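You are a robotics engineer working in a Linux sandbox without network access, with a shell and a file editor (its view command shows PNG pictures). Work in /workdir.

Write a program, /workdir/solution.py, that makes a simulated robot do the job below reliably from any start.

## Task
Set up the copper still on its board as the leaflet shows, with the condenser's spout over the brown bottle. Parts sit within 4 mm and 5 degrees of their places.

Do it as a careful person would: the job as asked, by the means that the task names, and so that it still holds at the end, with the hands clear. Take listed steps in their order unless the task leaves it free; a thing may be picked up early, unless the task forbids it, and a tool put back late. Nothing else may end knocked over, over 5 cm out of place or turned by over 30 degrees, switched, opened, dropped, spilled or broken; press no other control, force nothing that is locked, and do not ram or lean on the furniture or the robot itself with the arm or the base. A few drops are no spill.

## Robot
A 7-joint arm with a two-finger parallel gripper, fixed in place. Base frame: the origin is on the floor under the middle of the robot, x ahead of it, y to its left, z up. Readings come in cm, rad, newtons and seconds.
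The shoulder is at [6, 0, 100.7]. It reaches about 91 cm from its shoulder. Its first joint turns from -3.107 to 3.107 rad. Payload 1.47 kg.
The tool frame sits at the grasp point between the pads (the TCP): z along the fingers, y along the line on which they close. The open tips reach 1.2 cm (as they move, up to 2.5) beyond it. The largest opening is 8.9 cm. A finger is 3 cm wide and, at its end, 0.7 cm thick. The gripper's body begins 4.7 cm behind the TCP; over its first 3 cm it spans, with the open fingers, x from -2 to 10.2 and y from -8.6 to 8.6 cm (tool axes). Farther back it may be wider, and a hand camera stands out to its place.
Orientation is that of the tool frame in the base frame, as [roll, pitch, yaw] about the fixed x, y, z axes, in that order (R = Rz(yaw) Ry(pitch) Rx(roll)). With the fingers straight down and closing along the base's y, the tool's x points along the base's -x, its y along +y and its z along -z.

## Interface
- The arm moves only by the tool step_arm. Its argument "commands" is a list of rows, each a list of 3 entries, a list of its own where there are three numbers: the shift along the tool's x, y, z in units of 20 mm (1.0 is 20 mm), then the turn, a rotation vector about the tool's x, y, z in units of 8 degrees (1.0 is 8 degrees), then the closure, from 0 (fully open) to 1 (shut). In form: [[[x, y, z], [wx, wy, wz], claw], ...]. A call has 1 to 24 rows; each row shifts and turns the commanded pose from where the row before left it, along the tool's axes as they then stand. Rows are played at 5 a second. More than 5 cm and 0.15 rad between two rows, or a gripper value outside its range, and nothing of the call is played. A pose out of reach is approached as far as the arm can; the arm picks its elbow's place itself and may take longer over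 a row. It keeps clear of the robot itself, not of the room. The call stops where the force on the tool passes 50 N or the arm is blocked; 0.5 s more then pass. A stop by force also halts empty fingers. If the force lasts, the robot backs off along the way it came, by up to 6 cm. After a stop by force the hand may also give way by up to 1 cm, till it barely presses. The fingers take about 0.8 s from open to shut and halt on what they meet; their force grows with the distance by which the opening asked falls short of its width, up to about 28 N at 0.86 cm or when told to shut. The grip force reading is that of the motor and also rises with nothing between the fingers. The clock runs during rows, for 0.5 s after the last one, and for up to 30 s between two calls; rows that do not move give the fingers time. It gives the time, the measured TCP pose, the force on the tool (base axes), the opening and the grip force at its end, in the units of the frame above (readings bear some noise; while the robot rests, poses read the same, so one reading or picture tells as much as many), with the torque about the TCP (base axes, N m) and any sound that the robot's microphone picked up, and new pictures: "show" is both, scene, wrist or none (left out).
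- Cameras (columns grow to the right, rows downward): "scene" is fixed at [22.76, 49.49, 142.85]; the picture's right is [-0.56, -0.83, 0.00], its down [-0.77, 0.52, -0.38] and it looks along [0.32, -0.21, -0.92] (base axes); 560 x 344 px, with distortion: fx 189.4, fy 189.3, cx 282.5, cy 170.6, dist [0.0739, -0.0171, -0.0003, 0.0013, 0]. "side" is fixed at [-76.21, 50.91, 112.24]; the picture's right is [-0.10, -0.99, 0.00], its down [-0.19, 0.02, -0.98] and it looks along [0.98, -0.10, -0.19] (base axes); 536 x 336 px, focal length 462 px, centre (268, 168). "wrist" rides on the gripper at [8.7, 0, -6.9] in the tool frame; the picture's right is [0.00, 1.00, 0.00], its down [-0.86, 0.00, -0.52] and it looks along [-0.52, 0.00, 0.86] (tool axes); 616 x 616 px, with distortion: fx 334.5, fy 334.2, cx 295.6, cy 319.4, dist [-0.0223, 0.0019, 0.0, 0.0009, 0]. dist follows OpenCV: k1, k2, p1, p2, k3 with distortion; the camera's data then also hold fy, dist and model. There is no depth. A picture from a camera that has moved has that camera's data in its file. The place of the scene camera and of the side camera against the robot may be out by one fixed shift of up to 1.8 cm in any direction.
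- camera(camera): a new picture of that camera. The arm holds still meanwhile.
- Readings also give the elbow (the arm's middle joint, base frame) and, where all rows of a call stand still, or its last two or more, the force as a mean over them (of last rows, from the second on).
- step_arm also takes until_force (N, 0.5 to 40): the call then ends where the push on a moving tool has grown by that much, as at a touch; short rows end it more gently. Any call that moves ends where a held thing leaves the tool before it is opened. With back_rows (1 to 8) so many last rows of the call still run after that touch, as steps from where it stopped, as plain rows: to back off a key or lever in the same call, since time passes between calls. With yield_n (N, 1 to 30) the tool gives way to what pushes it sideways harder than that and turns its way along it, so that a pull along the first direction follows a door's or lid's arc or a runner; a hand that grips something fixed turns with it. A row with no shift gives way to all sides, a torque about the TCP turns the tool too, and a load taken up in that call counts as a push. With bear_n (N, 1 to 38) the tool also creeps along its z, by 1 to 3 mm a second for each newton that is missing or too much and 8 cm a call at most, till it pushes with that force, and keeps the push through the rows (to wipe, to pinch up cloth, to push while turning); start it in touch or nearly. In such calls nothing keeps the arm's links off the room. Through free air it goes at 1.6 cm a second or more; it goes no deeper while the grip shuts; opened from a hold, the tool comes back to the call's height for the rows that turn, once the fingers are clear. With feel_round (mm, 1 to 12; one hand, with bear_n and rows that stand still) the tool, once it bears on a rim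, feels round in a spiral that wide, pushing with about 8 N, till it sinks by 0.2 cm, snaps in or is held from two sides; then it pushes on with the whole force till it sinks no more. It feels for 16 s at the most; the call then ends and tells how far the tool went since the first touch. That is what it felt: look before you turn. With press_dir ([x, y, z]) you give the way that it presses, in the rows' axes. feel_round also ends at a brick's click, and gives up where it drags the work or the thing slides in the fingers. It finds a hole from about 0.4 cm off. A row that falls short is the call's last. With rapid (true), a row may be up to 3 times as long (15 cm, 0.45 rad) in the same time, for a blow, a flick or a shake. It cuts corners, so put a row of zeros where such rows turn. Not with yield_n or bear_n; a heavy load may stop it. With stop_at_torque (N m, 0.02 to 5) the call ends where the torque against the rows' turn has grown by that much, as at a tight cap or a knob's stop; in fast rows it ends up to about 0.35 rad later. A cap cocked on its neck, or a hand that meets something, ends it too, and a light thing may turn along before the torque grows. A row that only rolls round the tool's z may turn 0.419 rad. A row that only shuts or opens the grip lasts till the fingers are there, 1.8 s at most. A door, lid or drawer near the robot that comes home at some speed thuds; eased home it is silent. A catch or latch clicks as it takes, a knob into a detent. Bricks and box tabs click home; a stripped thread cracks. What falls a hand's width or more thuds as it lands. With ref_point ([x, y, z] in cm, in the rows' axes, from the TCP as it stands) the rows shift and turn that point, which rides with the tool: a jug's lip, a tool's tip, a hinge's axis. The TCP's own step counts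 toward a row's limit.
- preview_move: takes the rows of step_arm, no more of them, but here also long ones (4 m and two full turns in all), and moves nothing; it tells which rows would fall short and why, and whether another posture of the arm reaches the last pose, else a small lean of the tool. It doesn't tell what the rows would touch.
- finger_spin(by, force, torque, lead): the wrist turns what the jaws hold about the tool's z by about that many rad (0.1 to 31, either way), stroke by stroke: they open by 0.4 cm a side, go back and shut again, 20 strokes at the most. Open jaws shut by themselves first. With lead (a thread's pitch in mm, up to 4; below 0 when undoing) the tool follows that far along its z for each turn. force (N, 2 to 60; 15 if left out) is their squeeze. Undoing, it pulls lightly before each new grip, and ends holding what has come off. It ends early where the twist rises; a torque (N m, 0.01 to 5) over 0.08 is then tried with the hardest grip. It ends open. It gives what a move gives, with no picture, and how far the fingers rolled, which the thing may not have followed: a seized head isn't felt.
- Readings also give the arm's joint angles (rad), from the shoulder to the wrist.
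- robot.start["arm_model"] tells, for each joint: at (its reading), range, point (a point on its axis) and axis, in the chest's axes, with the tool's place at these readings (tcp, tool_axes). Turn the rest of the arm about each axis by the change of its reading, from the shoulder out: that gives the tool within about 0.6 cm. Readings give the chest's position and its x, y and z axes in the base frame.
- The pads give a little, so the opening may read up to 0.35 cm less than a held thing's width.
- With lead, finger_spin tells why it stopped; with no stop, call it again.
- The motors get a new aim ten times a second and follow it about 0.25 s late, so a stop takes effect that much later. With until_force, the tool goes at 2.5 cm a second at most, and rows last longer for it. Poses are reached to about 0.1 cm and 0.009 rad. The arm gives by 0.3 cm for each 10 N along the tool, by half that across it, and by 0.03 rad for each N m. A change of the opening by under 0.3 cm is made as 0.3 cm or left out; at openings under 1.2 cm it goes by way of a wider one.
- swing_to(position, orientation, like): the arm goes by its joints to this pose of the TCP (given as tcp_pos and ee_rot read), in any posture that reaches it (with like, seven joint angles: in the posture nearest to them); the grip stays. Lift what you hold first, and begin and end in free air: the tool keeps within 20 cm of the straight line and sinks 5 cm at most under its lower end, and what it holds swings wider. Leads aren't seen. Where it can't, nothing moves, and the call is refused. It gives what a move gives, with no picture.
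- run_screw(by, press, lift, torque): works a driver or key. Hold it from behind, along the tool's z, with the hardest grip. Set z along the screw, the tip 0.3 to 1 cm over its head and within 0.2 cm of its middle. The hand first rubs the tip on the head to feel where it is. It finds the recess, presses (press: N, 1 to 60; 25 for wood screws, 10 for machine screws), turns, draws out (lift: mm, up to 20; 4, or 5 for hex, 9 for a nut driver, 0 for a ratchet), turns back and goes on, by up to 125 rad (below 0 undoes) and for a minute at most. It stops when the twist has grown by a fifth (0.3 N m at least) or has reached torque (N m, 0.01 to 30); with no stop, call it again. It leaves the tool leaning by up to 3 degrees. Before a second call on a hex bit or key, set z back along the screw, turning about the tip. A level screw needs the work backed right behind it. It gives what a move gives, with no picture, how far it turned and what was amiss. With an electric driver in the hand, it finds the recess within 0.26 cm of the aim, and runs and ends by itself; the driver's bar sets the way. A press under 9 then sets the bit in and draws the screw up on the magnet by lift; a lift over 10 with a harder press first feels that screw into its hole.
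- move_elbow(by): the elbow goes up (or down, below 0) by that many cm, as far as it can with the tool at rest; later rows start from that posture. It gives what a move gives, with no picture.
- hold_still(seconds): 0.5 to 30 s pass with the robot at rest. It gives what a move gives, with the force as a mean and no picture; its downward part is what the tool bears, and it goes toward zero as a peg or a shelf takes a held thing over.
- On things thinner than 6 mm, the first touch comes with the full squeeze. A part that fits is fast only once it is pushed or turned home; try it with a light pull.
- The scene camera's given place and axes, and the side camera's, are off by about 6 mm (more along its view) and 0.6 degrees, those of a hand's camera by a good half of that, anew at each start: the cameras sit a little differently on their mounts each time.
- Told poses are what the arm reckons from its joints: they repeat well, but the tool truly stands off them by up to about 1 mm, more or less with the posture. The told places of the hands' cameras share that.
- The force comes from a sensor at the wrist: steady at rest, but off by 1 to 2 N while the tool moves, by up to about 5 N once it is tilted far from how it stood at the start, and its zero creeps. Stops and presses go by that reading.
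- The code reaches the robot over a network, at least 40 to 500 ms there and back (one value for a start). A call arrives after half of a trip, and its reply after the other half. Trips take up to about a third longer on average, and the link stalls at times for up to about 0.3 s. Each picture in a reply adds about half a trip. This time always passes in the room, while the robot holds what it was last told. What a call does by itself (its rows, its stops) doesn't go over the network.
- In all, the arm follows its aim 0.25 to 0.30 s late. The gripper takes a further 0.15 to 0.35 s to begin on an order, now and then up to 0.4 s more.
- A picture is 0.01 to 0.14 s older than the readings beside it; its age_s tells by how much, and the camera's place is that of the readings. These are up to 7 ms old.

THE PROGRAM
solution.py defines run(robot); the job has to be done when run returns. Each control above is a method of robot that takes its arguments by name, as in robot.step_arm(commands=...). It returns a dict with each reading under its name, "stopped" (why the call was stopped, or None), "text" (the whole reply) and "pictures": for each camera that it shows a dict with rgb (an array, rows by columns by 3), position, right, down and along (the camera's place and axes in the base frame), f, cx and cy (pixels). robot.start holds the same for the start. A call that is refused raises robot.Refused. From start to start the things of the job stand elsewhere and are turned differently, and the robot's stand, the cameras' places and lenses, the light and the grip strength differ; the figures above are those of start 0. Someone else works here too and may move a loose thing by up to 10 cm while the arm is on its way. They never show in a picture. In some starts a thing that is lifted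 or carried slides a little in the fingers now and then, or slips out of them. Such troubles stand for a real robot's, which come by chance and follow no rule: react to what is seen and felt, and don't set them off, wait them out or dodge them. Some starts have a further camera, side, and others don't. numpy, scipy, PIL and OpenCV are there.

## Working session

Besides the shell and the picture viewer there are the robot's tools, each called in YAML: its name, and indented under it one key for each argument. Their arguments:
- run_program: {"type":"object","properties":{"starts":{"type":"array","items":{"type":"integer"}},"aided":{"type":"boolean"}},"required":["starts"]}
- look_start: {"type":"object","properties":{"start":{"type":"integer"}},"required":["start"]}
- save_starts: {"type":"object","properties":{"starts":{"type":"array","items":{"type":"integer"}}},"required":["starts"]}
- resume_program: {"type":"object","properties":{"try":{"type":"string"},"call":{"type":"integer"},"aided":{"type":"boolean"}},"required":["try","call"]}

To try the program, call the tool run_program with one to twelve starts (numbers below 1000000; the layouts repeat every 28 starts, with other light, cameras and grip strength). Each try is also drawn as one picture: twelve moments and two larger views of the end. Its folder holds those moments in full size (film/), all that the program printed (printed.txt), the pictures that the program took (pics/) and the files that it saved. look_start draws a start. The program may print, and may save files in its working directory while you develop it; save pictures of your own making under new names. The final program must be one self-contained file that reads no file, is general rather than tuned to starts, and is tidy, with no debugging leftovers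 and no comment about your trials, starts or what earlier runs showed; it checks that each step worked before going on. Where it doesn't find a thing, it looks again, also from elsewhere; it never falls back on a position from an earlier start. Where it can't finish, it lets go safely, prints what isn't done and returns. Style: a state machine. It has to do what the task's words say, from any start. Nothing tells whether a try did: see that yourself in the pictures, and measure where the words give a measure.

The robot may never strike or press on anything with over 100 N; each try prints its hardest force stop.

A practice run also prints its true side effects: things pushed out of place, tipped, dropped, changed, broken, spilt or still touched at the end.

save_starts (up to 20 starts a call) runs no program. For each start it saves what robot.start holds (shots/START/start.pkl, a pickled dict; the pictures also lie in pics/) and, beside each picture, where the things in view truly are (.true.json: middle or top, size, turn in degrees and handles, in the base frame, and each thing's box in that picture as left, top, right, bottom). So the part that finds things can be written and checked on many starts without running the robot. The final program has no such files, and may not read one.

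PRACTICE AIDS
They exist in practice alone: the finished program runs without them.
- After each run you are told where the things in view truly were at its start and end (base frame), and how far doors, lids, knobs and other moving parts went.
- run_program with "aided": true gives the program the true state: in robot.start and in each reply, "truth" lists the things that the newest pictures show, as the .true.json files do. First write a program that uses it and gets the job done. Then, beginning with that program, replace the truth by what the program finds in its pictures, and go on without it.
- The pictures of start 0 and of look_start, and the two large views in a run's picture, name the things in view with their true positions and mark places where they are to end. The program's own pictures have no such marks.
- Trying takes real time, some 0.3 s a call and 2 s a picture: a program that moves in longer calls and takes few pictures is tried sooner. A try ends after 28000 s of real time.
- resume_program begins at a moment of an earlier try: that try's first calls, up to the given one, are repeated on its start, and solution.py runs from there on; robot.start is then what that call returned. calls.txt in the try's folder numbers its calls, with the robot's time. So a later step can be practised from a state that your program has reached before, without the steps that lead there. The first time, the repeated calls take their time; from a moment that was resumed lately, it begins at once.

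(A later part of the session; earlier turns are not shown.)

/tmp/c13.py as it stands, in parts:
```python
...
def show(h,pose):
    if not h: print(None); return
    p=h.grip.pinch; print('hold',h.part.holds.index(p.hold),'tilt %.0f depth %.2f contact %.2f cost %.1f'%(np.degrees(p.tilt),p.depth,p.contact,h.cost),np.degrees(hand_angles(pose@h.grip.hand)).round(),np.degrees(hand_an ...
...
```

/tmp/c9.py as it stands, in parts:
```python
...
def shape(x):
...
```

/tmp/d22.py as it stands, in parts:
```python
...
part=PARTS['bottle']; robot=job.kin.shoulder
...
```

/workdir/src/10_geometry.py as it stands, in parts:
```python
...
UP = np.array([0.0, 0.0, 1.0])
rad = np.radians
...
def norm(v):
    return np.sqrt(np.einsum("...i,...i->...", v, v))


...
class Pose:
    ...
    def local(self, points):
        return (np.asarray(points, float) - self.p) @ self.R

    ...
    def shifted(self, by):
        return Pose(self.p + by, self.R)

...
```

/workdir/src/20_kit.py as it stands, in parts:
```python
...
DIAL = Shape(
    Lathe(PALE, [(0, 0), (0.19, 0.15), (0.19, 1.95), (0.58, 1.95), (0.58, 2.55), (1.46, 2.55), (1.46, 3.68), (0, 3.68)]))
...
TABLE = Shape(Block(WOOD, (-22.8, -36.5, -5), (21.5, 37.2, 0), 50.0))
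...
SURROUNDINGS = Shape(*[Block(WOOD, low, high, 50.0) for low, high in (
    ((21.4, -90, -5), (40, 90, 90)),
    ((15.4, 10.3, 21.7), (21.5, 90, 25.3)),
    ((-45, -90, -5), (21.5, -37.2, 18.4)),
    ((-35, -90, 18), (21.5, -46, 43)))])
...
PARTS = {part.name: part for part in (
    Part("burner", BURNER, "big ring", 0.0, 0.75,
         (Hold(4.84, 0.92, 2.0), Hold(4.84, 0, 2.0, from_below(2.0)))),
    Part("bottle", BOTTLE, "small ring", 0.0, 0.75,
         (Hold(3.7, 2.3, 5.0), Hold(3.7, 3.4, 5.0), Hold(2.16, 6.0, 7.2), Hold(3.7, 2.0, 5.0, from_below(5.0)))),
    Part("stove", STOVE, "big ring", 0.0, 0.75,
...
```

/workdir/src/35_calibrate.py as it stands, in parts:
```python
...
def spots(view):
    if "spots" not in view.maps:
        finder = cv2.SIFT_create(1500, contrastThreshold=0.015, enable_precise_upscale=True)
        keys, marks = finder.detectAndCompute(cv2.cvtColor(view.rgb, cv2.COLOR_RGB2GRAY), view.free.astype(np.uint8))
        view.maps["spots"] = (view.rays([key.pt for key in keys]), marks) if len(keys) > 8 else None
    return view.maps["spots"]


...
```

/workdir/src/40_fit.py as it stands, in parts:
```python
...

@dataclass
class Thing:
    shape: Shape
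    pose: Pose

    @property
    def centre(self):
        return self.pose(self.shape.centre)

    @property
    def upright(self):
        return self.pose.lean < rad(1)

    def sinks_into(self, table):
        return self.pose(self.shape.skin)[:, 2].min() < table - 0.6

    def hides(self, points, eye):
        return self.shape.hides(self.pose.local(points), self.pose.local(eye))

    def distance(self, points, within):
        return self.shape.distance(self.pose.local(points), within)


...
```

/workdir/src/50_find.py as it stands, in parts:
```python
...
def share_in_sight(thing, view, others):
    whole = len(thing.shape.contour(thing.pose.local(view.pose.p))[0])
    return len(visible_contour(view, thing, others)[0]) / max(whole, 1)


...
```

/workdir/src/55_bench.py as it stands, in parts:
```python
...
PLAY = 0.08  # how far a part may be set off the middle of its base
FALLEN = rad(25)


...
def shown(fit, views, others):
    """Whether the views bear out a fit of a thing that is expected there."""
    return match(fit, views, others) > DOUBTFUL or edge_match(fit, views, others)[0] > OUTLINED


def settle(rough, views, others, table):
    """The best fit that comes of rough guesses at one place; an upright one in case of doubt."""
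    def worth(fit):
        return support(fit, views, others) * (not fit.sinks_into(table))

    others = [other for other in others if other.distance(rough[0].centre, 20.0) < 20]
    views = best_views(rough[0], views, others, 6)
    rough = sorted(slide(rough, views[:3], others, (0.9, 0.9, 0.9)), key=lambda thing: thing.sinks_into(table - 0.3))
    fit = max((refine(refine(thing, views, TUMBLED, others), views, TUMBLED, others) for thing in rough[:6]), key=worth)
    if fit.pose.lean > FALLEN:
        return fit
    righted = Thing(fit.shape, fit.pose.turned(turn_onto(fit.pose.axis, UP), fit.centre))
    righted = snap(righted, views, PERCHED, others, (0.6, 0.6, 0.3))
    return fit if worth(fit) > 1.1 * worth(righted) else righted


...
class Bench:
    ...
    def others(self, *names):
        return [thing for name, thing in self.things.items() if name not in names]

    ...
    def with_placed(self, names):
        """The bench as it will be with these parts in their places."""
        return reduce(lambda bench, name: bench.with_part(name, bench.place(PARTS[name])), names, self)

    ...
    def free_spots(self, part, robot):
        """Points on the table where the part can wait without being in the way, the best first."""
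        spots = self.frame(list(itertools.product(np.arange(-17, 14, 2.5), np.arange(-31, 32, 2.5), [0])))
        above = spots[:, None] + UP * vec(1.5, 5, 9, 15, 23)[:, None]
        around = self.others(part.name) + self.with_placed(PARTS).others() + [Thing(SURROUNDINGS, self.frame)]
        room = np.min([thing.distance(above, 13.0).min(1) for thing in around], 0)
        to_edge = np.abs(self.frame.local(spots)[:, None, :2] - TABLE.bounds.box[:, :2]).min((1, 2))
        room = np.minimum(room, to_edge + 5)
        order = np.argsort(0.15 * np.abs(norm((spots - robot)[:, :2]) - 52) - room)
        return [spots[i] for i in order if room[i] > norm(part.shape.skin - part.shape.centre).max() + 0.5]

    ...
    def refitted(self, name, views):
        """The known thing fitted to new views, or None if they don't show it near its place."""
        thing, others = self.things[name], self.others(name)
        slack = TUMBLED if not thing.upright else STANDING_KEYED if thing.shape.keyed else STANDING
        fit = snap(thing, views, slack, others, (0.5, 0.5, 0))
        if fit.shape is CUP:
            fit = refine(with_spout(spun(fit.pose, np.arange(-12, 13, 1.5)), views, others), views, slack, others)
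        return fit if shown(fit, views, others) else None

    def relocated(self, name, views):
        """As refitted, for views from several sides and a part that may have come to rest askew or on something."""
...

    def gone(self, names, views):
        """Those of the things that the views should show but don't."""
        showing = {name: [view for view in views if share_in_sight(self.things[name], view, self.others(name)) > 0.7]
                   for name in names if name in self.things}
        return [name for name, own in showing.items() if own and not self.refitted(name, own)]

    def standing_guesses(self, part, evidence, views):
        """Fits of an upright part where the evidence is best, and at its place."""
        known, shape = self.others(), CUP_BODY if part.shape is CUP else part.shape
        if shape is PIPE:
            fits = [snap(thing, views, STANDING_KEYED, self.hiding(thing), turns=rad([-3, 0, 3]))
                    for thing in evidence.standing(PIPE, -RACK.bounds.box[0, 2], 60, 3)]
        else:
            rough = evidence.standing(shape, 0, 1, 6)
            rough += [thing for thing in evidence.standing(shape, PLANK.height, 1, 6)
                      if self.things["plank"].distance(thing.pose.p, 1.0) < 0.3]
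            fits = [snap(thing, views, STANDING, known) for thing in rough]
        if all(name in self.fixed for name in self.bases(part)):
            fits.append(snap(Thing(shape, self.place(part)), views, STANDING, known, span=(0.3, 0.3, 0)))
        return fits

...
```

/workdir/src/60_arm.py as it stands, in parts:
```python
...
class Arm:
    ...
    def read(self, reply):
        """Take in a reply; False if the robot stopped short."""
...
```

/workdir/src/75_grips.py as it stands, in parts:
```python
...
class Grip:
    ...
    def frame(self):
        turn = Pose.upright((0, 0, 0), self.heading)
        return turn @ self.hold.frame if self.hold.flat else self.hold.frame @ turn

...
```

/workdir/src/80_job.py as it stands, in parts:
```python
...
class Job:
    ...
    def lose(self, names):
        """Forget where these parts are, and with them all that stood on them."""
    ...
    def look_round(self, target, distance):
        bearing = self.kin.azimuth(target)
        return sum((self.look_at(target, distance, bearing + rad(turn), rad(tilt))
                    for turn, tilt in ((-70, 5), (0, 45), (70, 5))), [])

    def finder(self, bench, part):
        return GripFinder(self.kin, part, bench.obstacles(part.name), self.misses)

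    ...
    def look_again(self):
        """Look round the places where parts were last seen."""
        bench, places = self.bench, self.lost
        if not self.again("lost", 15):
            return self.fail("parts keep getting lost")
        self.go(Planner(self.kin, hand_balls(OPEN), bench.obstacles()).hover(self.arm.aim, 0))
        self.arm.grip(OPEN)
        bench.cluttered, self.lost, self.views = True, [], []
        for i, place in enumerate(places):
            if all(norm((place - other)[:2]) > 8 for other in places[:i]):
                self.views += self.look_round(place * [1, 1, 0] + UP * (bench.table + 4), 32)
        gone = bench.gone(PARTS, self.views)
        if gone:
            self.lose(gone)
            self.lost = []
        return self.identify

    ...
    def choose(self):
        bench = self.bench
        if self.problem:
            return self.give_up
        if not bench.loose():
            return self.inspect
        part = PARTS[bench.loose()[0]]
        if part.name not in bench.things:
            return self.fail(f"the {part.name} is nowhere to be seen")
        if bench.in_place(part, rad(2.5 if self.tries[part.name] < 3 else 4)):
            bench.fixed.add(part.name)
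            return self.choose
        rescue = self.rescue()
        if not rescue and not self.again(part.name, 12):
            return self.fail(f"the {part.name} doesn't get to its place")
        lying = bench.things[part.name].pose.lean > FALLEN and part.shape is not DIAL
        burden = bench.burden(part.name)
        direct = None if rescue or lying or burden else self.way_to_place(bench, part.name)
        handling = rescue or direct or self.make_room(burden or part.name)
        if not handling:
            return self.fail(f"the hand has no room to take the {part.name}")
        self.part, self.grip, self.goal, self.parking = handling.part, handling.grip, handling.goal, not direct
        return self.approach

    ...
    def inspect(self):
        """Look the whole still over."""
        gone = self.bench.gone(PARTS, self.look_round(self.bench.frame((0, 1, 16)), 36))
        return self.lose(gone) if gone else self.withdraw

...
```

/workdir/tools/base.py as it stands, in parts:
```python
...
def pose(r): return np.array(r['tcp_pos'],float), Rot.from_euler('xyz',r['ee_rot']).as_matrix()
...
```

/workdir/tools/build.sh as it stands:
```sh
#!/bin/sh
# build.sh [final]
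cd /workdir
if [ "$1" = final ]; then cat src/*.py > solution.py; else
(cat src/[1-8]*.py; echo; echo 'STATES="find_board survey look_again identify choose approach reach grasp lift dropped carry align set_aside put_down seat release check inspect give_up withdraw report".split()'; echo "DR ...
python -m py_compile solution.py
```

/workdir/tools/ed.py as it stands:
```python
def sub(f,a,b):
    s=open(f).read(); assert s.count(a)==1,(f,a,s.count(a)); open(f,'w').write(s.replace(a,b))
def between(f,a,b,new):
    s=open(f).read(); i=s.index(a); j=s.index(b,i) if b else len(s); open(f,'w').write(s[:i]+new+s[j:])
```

```bash
cd /workdir; cat > /tmp/e6.py <<'EOF'
exec(open('/workdir/tools/ed.py').read())
sub('src/40_fit.py','''    def sinks_into(self, table):
        return self.pose(self.shape.skin)[:, 2].min() < table - 0.6
''','''    @property
    def fallen(self):
        return self.pose.lean > FALLEN

    @property
    def bottom(self):
        return self.pose(self.shape.skin)[:, 2].min()

    def sinks_into(self, table):
        return self.bottom < table - 0.6

    def lifted_onto(self, table):
        """The thing raised if it reaches a little into the table."""
        return self if self.sinks_into(table) else Thing(self.shape, self.pose.shifted(UP * max(table - self.bottom, 0)))
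''')
sub('src/55_bench.py','''FALLEN = rad(25)
''','')
sub('src/40_fit.py','''@dataclass
class Thing:''','''FALLEN = rad(25)  # the lean from which a part no longer counts as standing


@dataclass
class Thing:''')
sub('src/55_bench.py','''    if fit.pose.lean > FALLEN:
        return fit
''','''    if fit.fallen:
        return fit.lifted_onto(table)
''')
sub('src/55_bench.py','''        return fit if shown(fit, views, others) else None

    def relocated''','''        return fit.lifted_onto(self.table) if shown(fit, views, others) else None

    def relocated''')
between('src/55_bench.py','    def gone(self','    def standing_guesses','''    def gone(self, names, views):
        """Those of the things that one of the views should show, but that the views don't show."""
        def lacks(name):
            shares = [share_in_sight(self.things[name], view, self.others(name)) for view in views]
            showing = [view for view, share in zip(views, shares) if share > 0.3]
            return max(shares, default=0) > 0.7 and not self.refitted(name, showing)

        return [name for name in names if name in self.things and lacks(name)]

''')
between('src/55_bench.py','        around = self.others(part.name) + self.with_placed','        return [spots[i] for i in order','''        around = [thing for name, thing in self.things.items() if name != part.name or not thing.fallen]
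        around += self.with_placed(PARTS).others() + [Thing(SURROUNDINGS, self.frame)]
        gaps = np.array([thing.distance(above, 18.0).min(1) for thing in around])
        to_edge = np.abs(self.frame.local(spots)[:, None, :2] - TABLE.bounds.box[:, :2]).min((1, 2))
        room = np.minimum(gaps.min(0), np.minimum(to_edge + 5, 13))
        spare = np.min([gap - 5 * thing.fallen for thing, gap in zip(around, gaps)], 0)  # a fallen part needs more room
        order = np.argsort(0.15 * np.abs(norm((spots - robot)[:, :2]) - 52) - np.minimum(room, spare))
''')
sub('src/80_job.py','''        gone = bench.gone(PARTS, self.views)
        if gone:
            self.lose(gone)
''','''        gone = self.vanished(self.views)
        if gone:
            self.lose(gone)
''')
sub('src/80_job.py','''        gone = self.bench.gone(PARTS, self.look_round(self.bench.frame((0, 1, 16)), 36))
''','''        gone = self.vanished(self.look_round(self.bench.frame((0, 1, 16)), 36))
''')
sub('src/80_job.py','''    def finder(self, bench, part):''','''    def vanished(self, views):
        """The parts that the views don't show; one that was in its place gets a closer look first."""
        bench = self.bench
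        return [name for name in bench.gone(PARTS, views)
                if name not in bench.fixed or bench.gone([name], self.look_round(bench.things[name].centre, 27))]

    def finder(self, bench, part):''')
sub('src/80_job.py','''        lying = bench.things[part.name].pose.lean > FALLEN and part.shape is not DIAL''','''        lying = bench.things[part.name].fallen and part.shape is not DIAL''')
EOF
python /tmp/e6.py; OMP_NUM_THREADS=1 python /tmp/d22.py | cut -c1-300; grep -n "lean > FALLEN\|lean < FALLEN" src/*.py | cut -c1-150
```

```text
aside (array([-14.5,  16.5,   0. ]), np.float64(0.18019769955405404))
spots coil [array([-14.,  16.]), array([-12.,  19.]), array([-17.,  19.])]
spots bottle [array([  1., -28.]), array([  0., -26.]), array([ -7., -31.]), array([ 0., 19.])]
1
berths 24 9.481351862212268
shifts 12 9.461853953340276
{'coil': 0.3, 'table': 0.44, 'surr': 0.52}
src/40_fit.py:25:        return self.pose.lean > FALLEN
src/75_grips.py:137:                     for grip in grips_on(hold, tilt, bool(pose.lean > FALLEN) and not hold.flat)]
src/80_job.py:211:        if pose.lean < FALLEN or stand and (stand.cost < HARD or self.tries["laid", name]):
src/80_job.py:427:            spins = HEADINGS[:1 if part.shape is PIPE or part.shape.keyed and spot.lean > FALLEN else None]
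src/80_job.py:440:        racked = name in RACKED and self.goal.lean < FALLEN
src/80_job.py:452:                    self.tries["laid", name] = int(self.goal.lean > FALLEN)
```

```bash
cd /workdir; tools/build.sh "any any" 5
```

```text
(no output)
```

run_program:
  starts: [1,3,32,33,35,40]
  aided: true

```text
start 1: the program ran to its end; ended at 805 s after 433 calls; force stops 0; side effects: none; picture: runs/028_start1/film.png
truly, at the start (base frame, cm): spirit burner middle [37.9, 18.3, 75.1], turned 3.0 degrees; stove ring middle [46.7, 28.8, 75.8], turned 91.0 degrees; copper pot middle [33.6, 29.1, 76.9], turned -97.0 degrees; herb sieve middle [39.3, -7.6, 74.8], turned 48.0 degrees; herb column middle [56.8, 16.3, 75.6], turned 151.0 degrees; onion head middle [58.8, 26.1, 76.6], turned -102.0 degrees; receiver bottle middle [47.5, -32.1, 76.6], turned 1.0 degrees; condenser cup middle [36.8, -24.4, 76.3], turned 0.0 degrees; cooling coil middle [48.4, -23.7, 77.5], turned 63.0 degrees; swan neck pipe middle [32.8, -0.1, 79.7], turned -90.0 degrees; dial thermometer middle [41.7, 6.1, 74.8], turned 92.0 degrees; still leaflet middle [61.6, -11.0, 87.5], turned -90.0 degrees
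truly, at the end (base frame, cm): spirit burner middle [48.2, 7.0, 76.7], turned 103.0 degrees; stove ring middle [48.3, 7.0, 77.4], turned 91.0 degrees; copper pot middle [48.3, 7.0, 83.3], turned -98.0 degrees; herb sieve middle [48.4, 7.0, 86.8], turned 28.0 degrees; herb column middle [48.2, 7.0, 88.8], turned 143.0 degrees; onion head middle [48.2, 6.9, 94.0], turned -152.0 degrees; receiver bottle middle [48.4, -11.2, 78.2], turned -113.0 degrees; condenser cup middle [48.4, -6.6, 86.0], turned -89.0 degrees; cooling coil middle [48.5, -4.5, 87.6], turned 63.0 degrees; swan neck pipe middle [48.3, 1.1, 96.4], turned -89.0 degrees; dial thermometer middle [48.3, 5.4, 102.1], turned 41.0 degrees; still leaflet middle [61.6, -11.0, 87.5], turned -90.0 degrees
truly, parts that move: kettle lid turns from 0 (shut) to 82 (open) degrees: -0 at the start, -0 to -0 on the way, -0 at the end; kettle switch turns from 0 (shut) to 14 (open) degrees: 0 at the start, 0 to 0 on the way, 0 at the end
The still is set up.

start 3: the program ran to its end; ended at 1083 s after 477 calls; force stops 0; side effects: none; picture: runs/028_start3/film.png
truly, at the start (base frame, cm): spirit burner middle [37.5, 16.6, 75.1], turned 176.0 degrees; stove ring middle [49.6, 33.7, 75.8], turned -84.0 degrees; copper pot middle [36.3, 34.8, 76.9], turned 16.0 degrees; herb sieve middle [45.4, 23.4, 74.8], turned -48.0 degrees; herb column middle [65.1, 19.0, 75.6], turned -160.0 degrees; onion head middle [61.5, 31.8, 76.6], turned -124.0 degrees; receiver bottle middle [37.9, -28.3, 76.6], turned 149.0 degrees; condenser cup middle [41.3, -8.7, 76.3], turned 70.0 degrees; cooling coil middle [53.2, -18.4, 77.5], turned 41.0 degrees; swan neck pipe middle [37.8, 4.9, 79.7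], turned -90.0 degrees; dial thermometer middle [56.8, -10.0, 74.5], turned -118.0 degrees; still leaflet middle [67.7, -8.0, 87.5], turned -90.0 degrees
truly, at the end (base frame, cm): spirit burner middle [53.2, 12.1, 76.7], turned 165.0 degrees; stove ring middle [53.3, 12.1, 77.4], turned -82.0 degrees; copper pot middle [53.3, 12.0, 83.3], turned 9.0 degrees; herb sieve middle [53.3, 12.1, 86.8], turned -58.0 degrees; herb column middle [53.3, 12.0, 88.8], turned -130.0 degrees; onion head middle [53.3, 12.1, 94.0], turned -144.0 degrees; receiver bottle middle [53.2, -6.1, 78.2], turned 9.0 degrees; condenser cup middle [53.3, -1.5, 86.0], turned -91.0 degrees; cooling coil middle [53.4, 0.6, 87.6], turned 41.0 degrees; swan neck pipe middle [53.4, 6.3, 96.4], turned -90.0 degrees; dial thermometer middle [53.4, 10.7, 102.1], turned 86.0 degrees; still leaflet middle [67.7, -8.0, 87.5], turned -90.0 degrees
truly, parts that move: kettle lid turns from 0 (shut) to 82 (open) degrees: -0 at the start, -0 to -0 on the way, -0 at the end; kettle switch turns from 0 (shut) to 14 (open) degrees: 0 at the start, 0 to 0 on the way, 0 at the end
The still is set up.

start 32: the program ran to its end; ended at 237 s after 95 calls; force stops 0; side effects: none; picture: runs/028_start32/film.png
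truly, at the start (base frame, cm): spirit burner middle [23.6, 39.1, 75.1], turned 79.0 degrees; stove ring middle [15.2, 60.5, 75.8], turned -33.0 degrees; copper pot middle [5.8, 52.3, 76.9], turned 40.0 degrees; herb sieve middle [15.2, 42.5, 74.8], turned -82.0 degrees; herb column middle [31.6, 63.5, 75.6], turned 67.0 degrees; onion head middle [21.5, 69.3, 76.6], turned -50.0 degrees; receiver bottle middle [30.4, 32.4, 76.6], turned 81.0 degrees; condenser cup middle [44.3, 13.8, 76.3], turned -74.0 degrees; cooling coil middle [49.2, 27.1, 77.5], turned -139.0 degrees; swan neck pipe middle [23.2, 30.2, 79.7], turned -45.0 degrees; dial thermometer middle [30.9, 15.9, 74.8], turned -105.0 degrees
truly, at the end (base frame, cm): spirit burner middle [40.3, 43.6, 76.3], turned 15.0 degrees; stove ring middle [15.2, 60.5, 75.8], turned -33.0 degrees; copper pot middle [5.8, 52.3, 76.9], turned 40.0 degrees; herb sieve middle [15.2, 42.5, 74.8], turned -82.0 degrees; herb column middle [31.6, 63.5, 75.6], turned 67.0 degrees; onion head middle [21.5, 69.3, 76.6], turned -50.0 degrees; receiver bottle middle [30.4, 32.4, 76.6], turned 81.0 degrees; condenser cup middle [44.3, 13.8, 76.3], turned -74.0 degrees; cooling coil middle [49.2, 27.1, 77.5], turned -139.0 degrees; swan neck pipe middle [23.2, 30.2, 79.7], turned -45.0 degrees; dial thermometer middle [30.9, 15.9, 74.8], turned -105.0 degrees; still leaflet middle [52.1, 42.9, 87.5], turned -46.0 degrees
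truly, parts that move: kettle switch turns from 0 (shut) to 14 (open) degrees: 0 at the start, 0 to 0 on the way, 0 at the end; kettle lid turns from 0 (shut) to 82 (open) degrees: -0 at the start, -0 to -0 on the way, -0 at the end
Not in place: burner, bottle, stove, pot, sieve, column, head, cup, coil, pipe, thermometer. Reason: the hand has no room to take the burner.

start 33: the program ran to its end; ended at 782 s after 377 calls; force stops 0; side effects: none; picture: runs/028_start33/film.png
truly, at the start (base frame, cm): spirit burner middle [46.2, 66.8, 75.1], turned -9.0 degrees; stove ring middle [28.1, 60.0, 75.8], turned -45.0 degrees; copper pot middle [18.8, 51.9, 76.9], turned 143.0 degrees; herb sieve middle [32.1, 45.0, 74.8], turned 153.0 degrees; herb column middle [41.2, 60.5, 75.6], turned -48.0 degrees; onion head middle [36.2, 71.3, 76.6], turned 0.0 degrees; receiver bottle middle [50.2, 27.2, 76.6], turned 133.0 degrees; condenser cup middle [56.5, 16.8, 76.3], turned -17.0 degrees; cooling coil middle [64.1, 23.6, 77.5], turned -103.0 degrees; swan neck pipe middle [37.4, 30.2, 79.7], turned -45.0 degrees; dial thermometer middle [56.1, 28.7, 74.8], turned -48.0 degrees; mug middle [73.5, -21.2, 95.7], turned -45.0 degrees
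truly, at the end (base frame, cm): spirit burner middle [43.4, 46.2, 76.7], turned -89.0 degrees; stove ring middle [43.4, 46.2, 77.4], turned -45.0 degrees; copper pot middle [43.5, 46.2, 83.3], turned 141.0 degrees; herb sieve middle [43.4, 46.2, 86.8], turned 173.0 degrees; herb column middle [43.5, 46.3, 88.8], turned -58.0 degrees; onion head middle [43.5, 46.3, 94.0], turned 0.0 degrees; receiver bottle middle [56.2, 33.4, 78.2], turned -168.0 degrees; condenser cup middle [53.0, 36.7, 86.0], turned -44.0 degrees; cooling coil middle [51.5, 38.1, 87.6], turned -94.0 degrees; swan neck pipe middle [47.5, 42.2, 96.4], turned -45.0 degrees; dial thermometer middle [44.6, 45.3, 102.1], turned -74.0 degrees
truly, parts that move: kettle lid turns from 0 (shut) to 82 (open) degrees: -0 at the start, -0 to -0 on the way, -0 at the end; kettle switch turns from 0 (shut) to 14 (open) degrees: 0 at the start, 0 to 0 on the way, 0 at the end
The still is set up.

start 35: the program ran to its end; ended at 737 s after 349 calls; force stops 0; side effects: none; picture: runs/028_start35/film.png
truly, at the start (base frame, cm): spirit burner middle [29.6, 35.9, 75.1], turned -46.0 degrees; stove ring middle [25.3, 55.2, 75.8], turned 40.0 degrees; copper pot middle [17.3, 44.0, 76.9], turned -1.0 degrees; herb sieve middle [45.0, 49.9, 74.8], turned 33.0 degrees; herb column middle [43.2, 58.4, 75.6], turned 136.0 degrees; onion head middle [32.5, 63.1, 76.6], turned 18.0 degrees; receiver bottle middle [64.2, 17.0, 76.6], turned -3.0 degrees; condenser cup middle [58.1, 4.9, 76.3], turned 81.0 degrees; cooling coil middle [40.9, 29.1, 77.5], turned 103.0 degrees; swan neck pipe middle [37.4, 23.1, 79.7], turned -45.0 degrees; dial thermometer middle [49.8, 19.7,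 74.8], turned 23.0 degrees
truly, at the end (base frame, cm): spirit burner middle [43.4, 39.1, 76.7], turned -46.0 degrees; stove ring middle [43.5, 39.2, 77.4], turned 40.0 degrees; copper pot middle [43.4, 39.2, 83.3], turned -2.0 degrees; herb sieve middle [43.4, 39.2, 86.8], turned -43.0 degrees; herb column middle [43.4, 39.2, 88.8], turned 136.0 degrees; onion head middle [43.5, 39.2, 94.0], turned -22.0 degrees; receiver bottle middle [56.3, 26.3, 78.2], turned -13.0 degrees; condenser cup middle [53.0, 29.6, 86.0], turned -45.0 degrees; cooling coil middle [51.6, 31.1, 87.6], turned 99.0 degrees; swan neck pipe middle [47.6, 35.2, 96.4], turned -45.0 degrees; dial thermometer middle [44.6, 38.3, 102.1], turned 17.0 degrees
truly, parts that move: kettle lid turns from 0 (shut) to 82 (open) degrees: -0 at the start, -0 to -0 on the way, -0 at the end; kettle switch turns from 0 (shut) to 14 (open) degrees: 0 at the start, 0 to 0 on the way, 0 at the end; top sink unit drawer slides from 0 (shut) to 475 (open) mm: 0 at the start, 0 to 0 on the way, 0 at the end
The still is set up.

start 40: the program ran to its end; ended at 718 s after 386 calls; force stops 0; side effects: none; picture: runs/028_start40/film.png
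truly, at the start (base frame, cm): spirit burner middle [31.9, 29.6, 75.1], turned 121.0 degrees; stove ring middle [24.9, 48.4, 75.8], turned -46.0 degrees; copper pot middle [16.7, 40.7, 76.9], turned -43.0 degrees; herb sieve middle [25.3, 34.5, 74.8], turned -14.0 degrees; herb column middle [42.9, 49.8, 75.6], turned 174.0 degrees; onion head middle [31.2, 60.3, 76.6], turned -41.0 degrees; receiver bottle middle [66.6, 7.5, 76.6], turned 105.0 degrees; condenser cup middle [49.7, 8.8, 76.3], turned 148.0 degrees; cooling coil middle [58.7, 13.7, 77.5], turned -140.0 degrees; swan neck pipe middle [33.8, 19.6, 79.7], turned -45.0 degrees; dial thermometer middle [39.4, 23.7, 74.8], turned 88.0 degrees; still leaflet middle [63.7, 31.3, 87.5], turned -44.0 degrees
truly, at the end (base frame, cm): spirit burner middle [39.9, 35.6, 76.7], turned 151.0 degrees; stove ring middle [39.9, 35.7, 77.4], turned -41.0 degrees; copper pot middle [39.9, 35.6, 83.3], turned -45.0 degrees; herb sieve middle [39.9, 35.7, 86.8], turned -14.0 degrees; herb column middle [39.9, 35.7, 88.8], turned -136.0 degrees; onion head middle [39.8, 35.7, 94.0], turned -111.0 degrees; receiver bottle middle [52.6, 22.7, 78.2], turned -35.0 degrees; condenser cup middle [49.5, 26.1, 86.0], turned -44.0 degrees; cooling coil middle [48.0, 27.6, 87.6], turned -139.0 degrees; swan neck pipe middle [43.9, 31.7, 96.4], turned -45.0 degrees; dial thermometer middle [40.9, 34.7, 102.1], turned 53.0 degrees
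truly, parts that move: kettle lid turns from 0 (shut) to 82 (open) degrees: -0 at the start, -0 to -0 on the way, -0 at the end; kettle switch turns from 0 (shut) to 14 (open) degrees: 0 at the start, 0 to 0 on the way, 0 at the end; top sink unit drawer slides from 0 (shut) to 475 (open) mm: 0 at the start, 0 to 0 on the way, 0 at the end
The still is set up.
```

```bash
cd /workdir; python tools/brief.py 028 22
```

```text
== 028_start1 calls 433 t 805 swings 24 The still is set up.
23 thermometer choose>approach thermometer PARK>0 h0 t0 hand [10.  0. -0.]
#64 off [ 0.01 -0.01  0.03] F [-0.2 -0.5  0.4] w 6.48 foot 8.38 | / FORCED DROP burner left the tool
74 burner identify>choose missing [] fallen [('burner', 15)]
   burner touches 1.04 1.69
#110 off [ 0.46 -0.38 -0.72] F [ 0.2 -0.5  0.2] w 5.32 foot 8.05 | / FORCED DROP bottle left the tool
#231 off [ 1.27 -0.68 -5.08] F [ 0.2 -0.5 -0.1] w 4.6 foot 9.29 | the held thing left the tool
309 cup align>seat refit [0.16 0.   0.04] cup lean 0 err [-0.01  0.16 -0.07] tilt 1 yaw -5
== 028_start3 calls 477 t 1082 swings 32 The still is set up.
30  identify>choose missing [] fallen [('thermometer', 94)]
30 thermometer choose>approach thermometer PARK>90 h4 t0 hand [-119.  -20.   -4.]
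#49 until 4.0 off [ 0.05 -0.03  0.98] F [-0.1  0.2 -0.1] w 1.16 foot 1.44 | touch
58 thermometer check>choose thermometer lean 92 err [-0.95 -1.64  2.03] tilt 92 yaw -7 at [-10.13 -27.34   1.56]
102 bottle seat>release refit [0.09 0.01 0.37] off [ 0.04 -0.04  0.03]
112 stove approach>look_again  missing ['stove']
121 stove identify>choose missing [] fallen [('thermometer', 92)]
#253 off [  0.01   0.04 -10.21] F [ 0.1  0.1 -0.2] w 7.36 foot 3.48 | / FORCED DROP cup left the tool
265 cup identify>choose missing [] fallen [('thermometer', 92)]
284 cup align>seat refit [-0.12  0.02  1.01] cup lean 5 err [ 0.08 -0.01  0.12] tilt 3 yaw 1
#361 off [ -4.46 -15.91 -18.85] F [0.2 0.4 0.3] w 4.6 foot 13.00 | / FORCED DROP thermometer left the tool
379 thermometer identify>choose missing [] fallen [('thermometer', 91)]
379 thermometer choose>approach thermometer PARK>90 h5 t80 hand [167.  -9.  10.]
397 thermometer reach>look_again  missing ['thermometer']
418 thermometer identify>choose missing [] fallen [('thermometer', 91)]
418 thermometer choose>approach thermometer PARK>90 h5 t-80 hand [-13.   9. -10.]
#433 off [-0.05  0.04  0.02] F [ 0.4  0.  -0.3] w 0.0 foot 11.17 | the held thing left the tool
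433 thermometer put_down>dropped 
443 thermometer identify>choose missing [] fallen [('thermometer', 62)]
== 028_start32 calls 95 t 237 swings 16 Not in place: burner, bottle, stove, pot, sieve, column, head, cup, coil, pipe, thermometer. Reason: the hand has no room to take the burner.
#40 off [-0.03  0.02 -0.05] F [ 0.6  0.1 -0.2] w 6.45 foot 8.30 | / FORCED DROP burner left the tool
50 burner identify>survey missing ['burner'] fallen []
67 burner identify>survey missing ['burner'] fallen []
94 burner identify>choose missing [] fallen [('burner', 164)]
94 burner choose>give_up  the hand has no room to take the burner
94 burner give_up>withdraw 
== 028_start33 calls 377 t 782 swings 17 The still is set up.
39 burner align>seat refit [ 0.02  0.03 -0.2 ] burner lean 1 err [ 0.04 -0.04  0.23] tilt 0 yaw 54
63 bottle align>seat refit [-0.1   0.04 -0.09] bottle lean 0 err [ 0.13 -0.06  0.09] tilt 0 yaw -87
102 pot reach>look_again  missing ['pot']
#124 off [-0.02 -0.09 -0.09] F [ 0.   0.  -0.1] w 7.23 foot 4.70 | / FORCED DROP pot left the tool
#279 off [ 3.3   1.33 -4.11] F [0.4 0.  0.2] w 3.56 foot 4.94 | / FORCED DROP coil left the tool
== 028_start35 calls 349 t 737 swings 17 The still is set up.
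#122 off [ 2.41  0.06 -8.16] F [ 0.2  1.  -0.5] w 2.95 foot 7.42 | / FORCED DROP sieve left the tool
#252 off [ 1.23  0.85 -8.3 ] F [0.  0.2 0.1] w 3.56 foot 7.48 | / FORCED DROP coil left the tool
== 028_start40 calls 386 t 718 swings 25 The still is set up.
#90 off [-8.27 12.53 -3.25] F [-0.1  0.  -0.1] w 8.88 foot 5.10 | / FORCED DROP stove left the tool
90 stove carry>carry 
136 pot reach>look_again  missing ['pot']
#160 off [-0.02 -0.02 -0.07] F [ 0.  -0.1  0.4] w 7.29 foot 10.39 | / FORCED DROP pot left the tool
```

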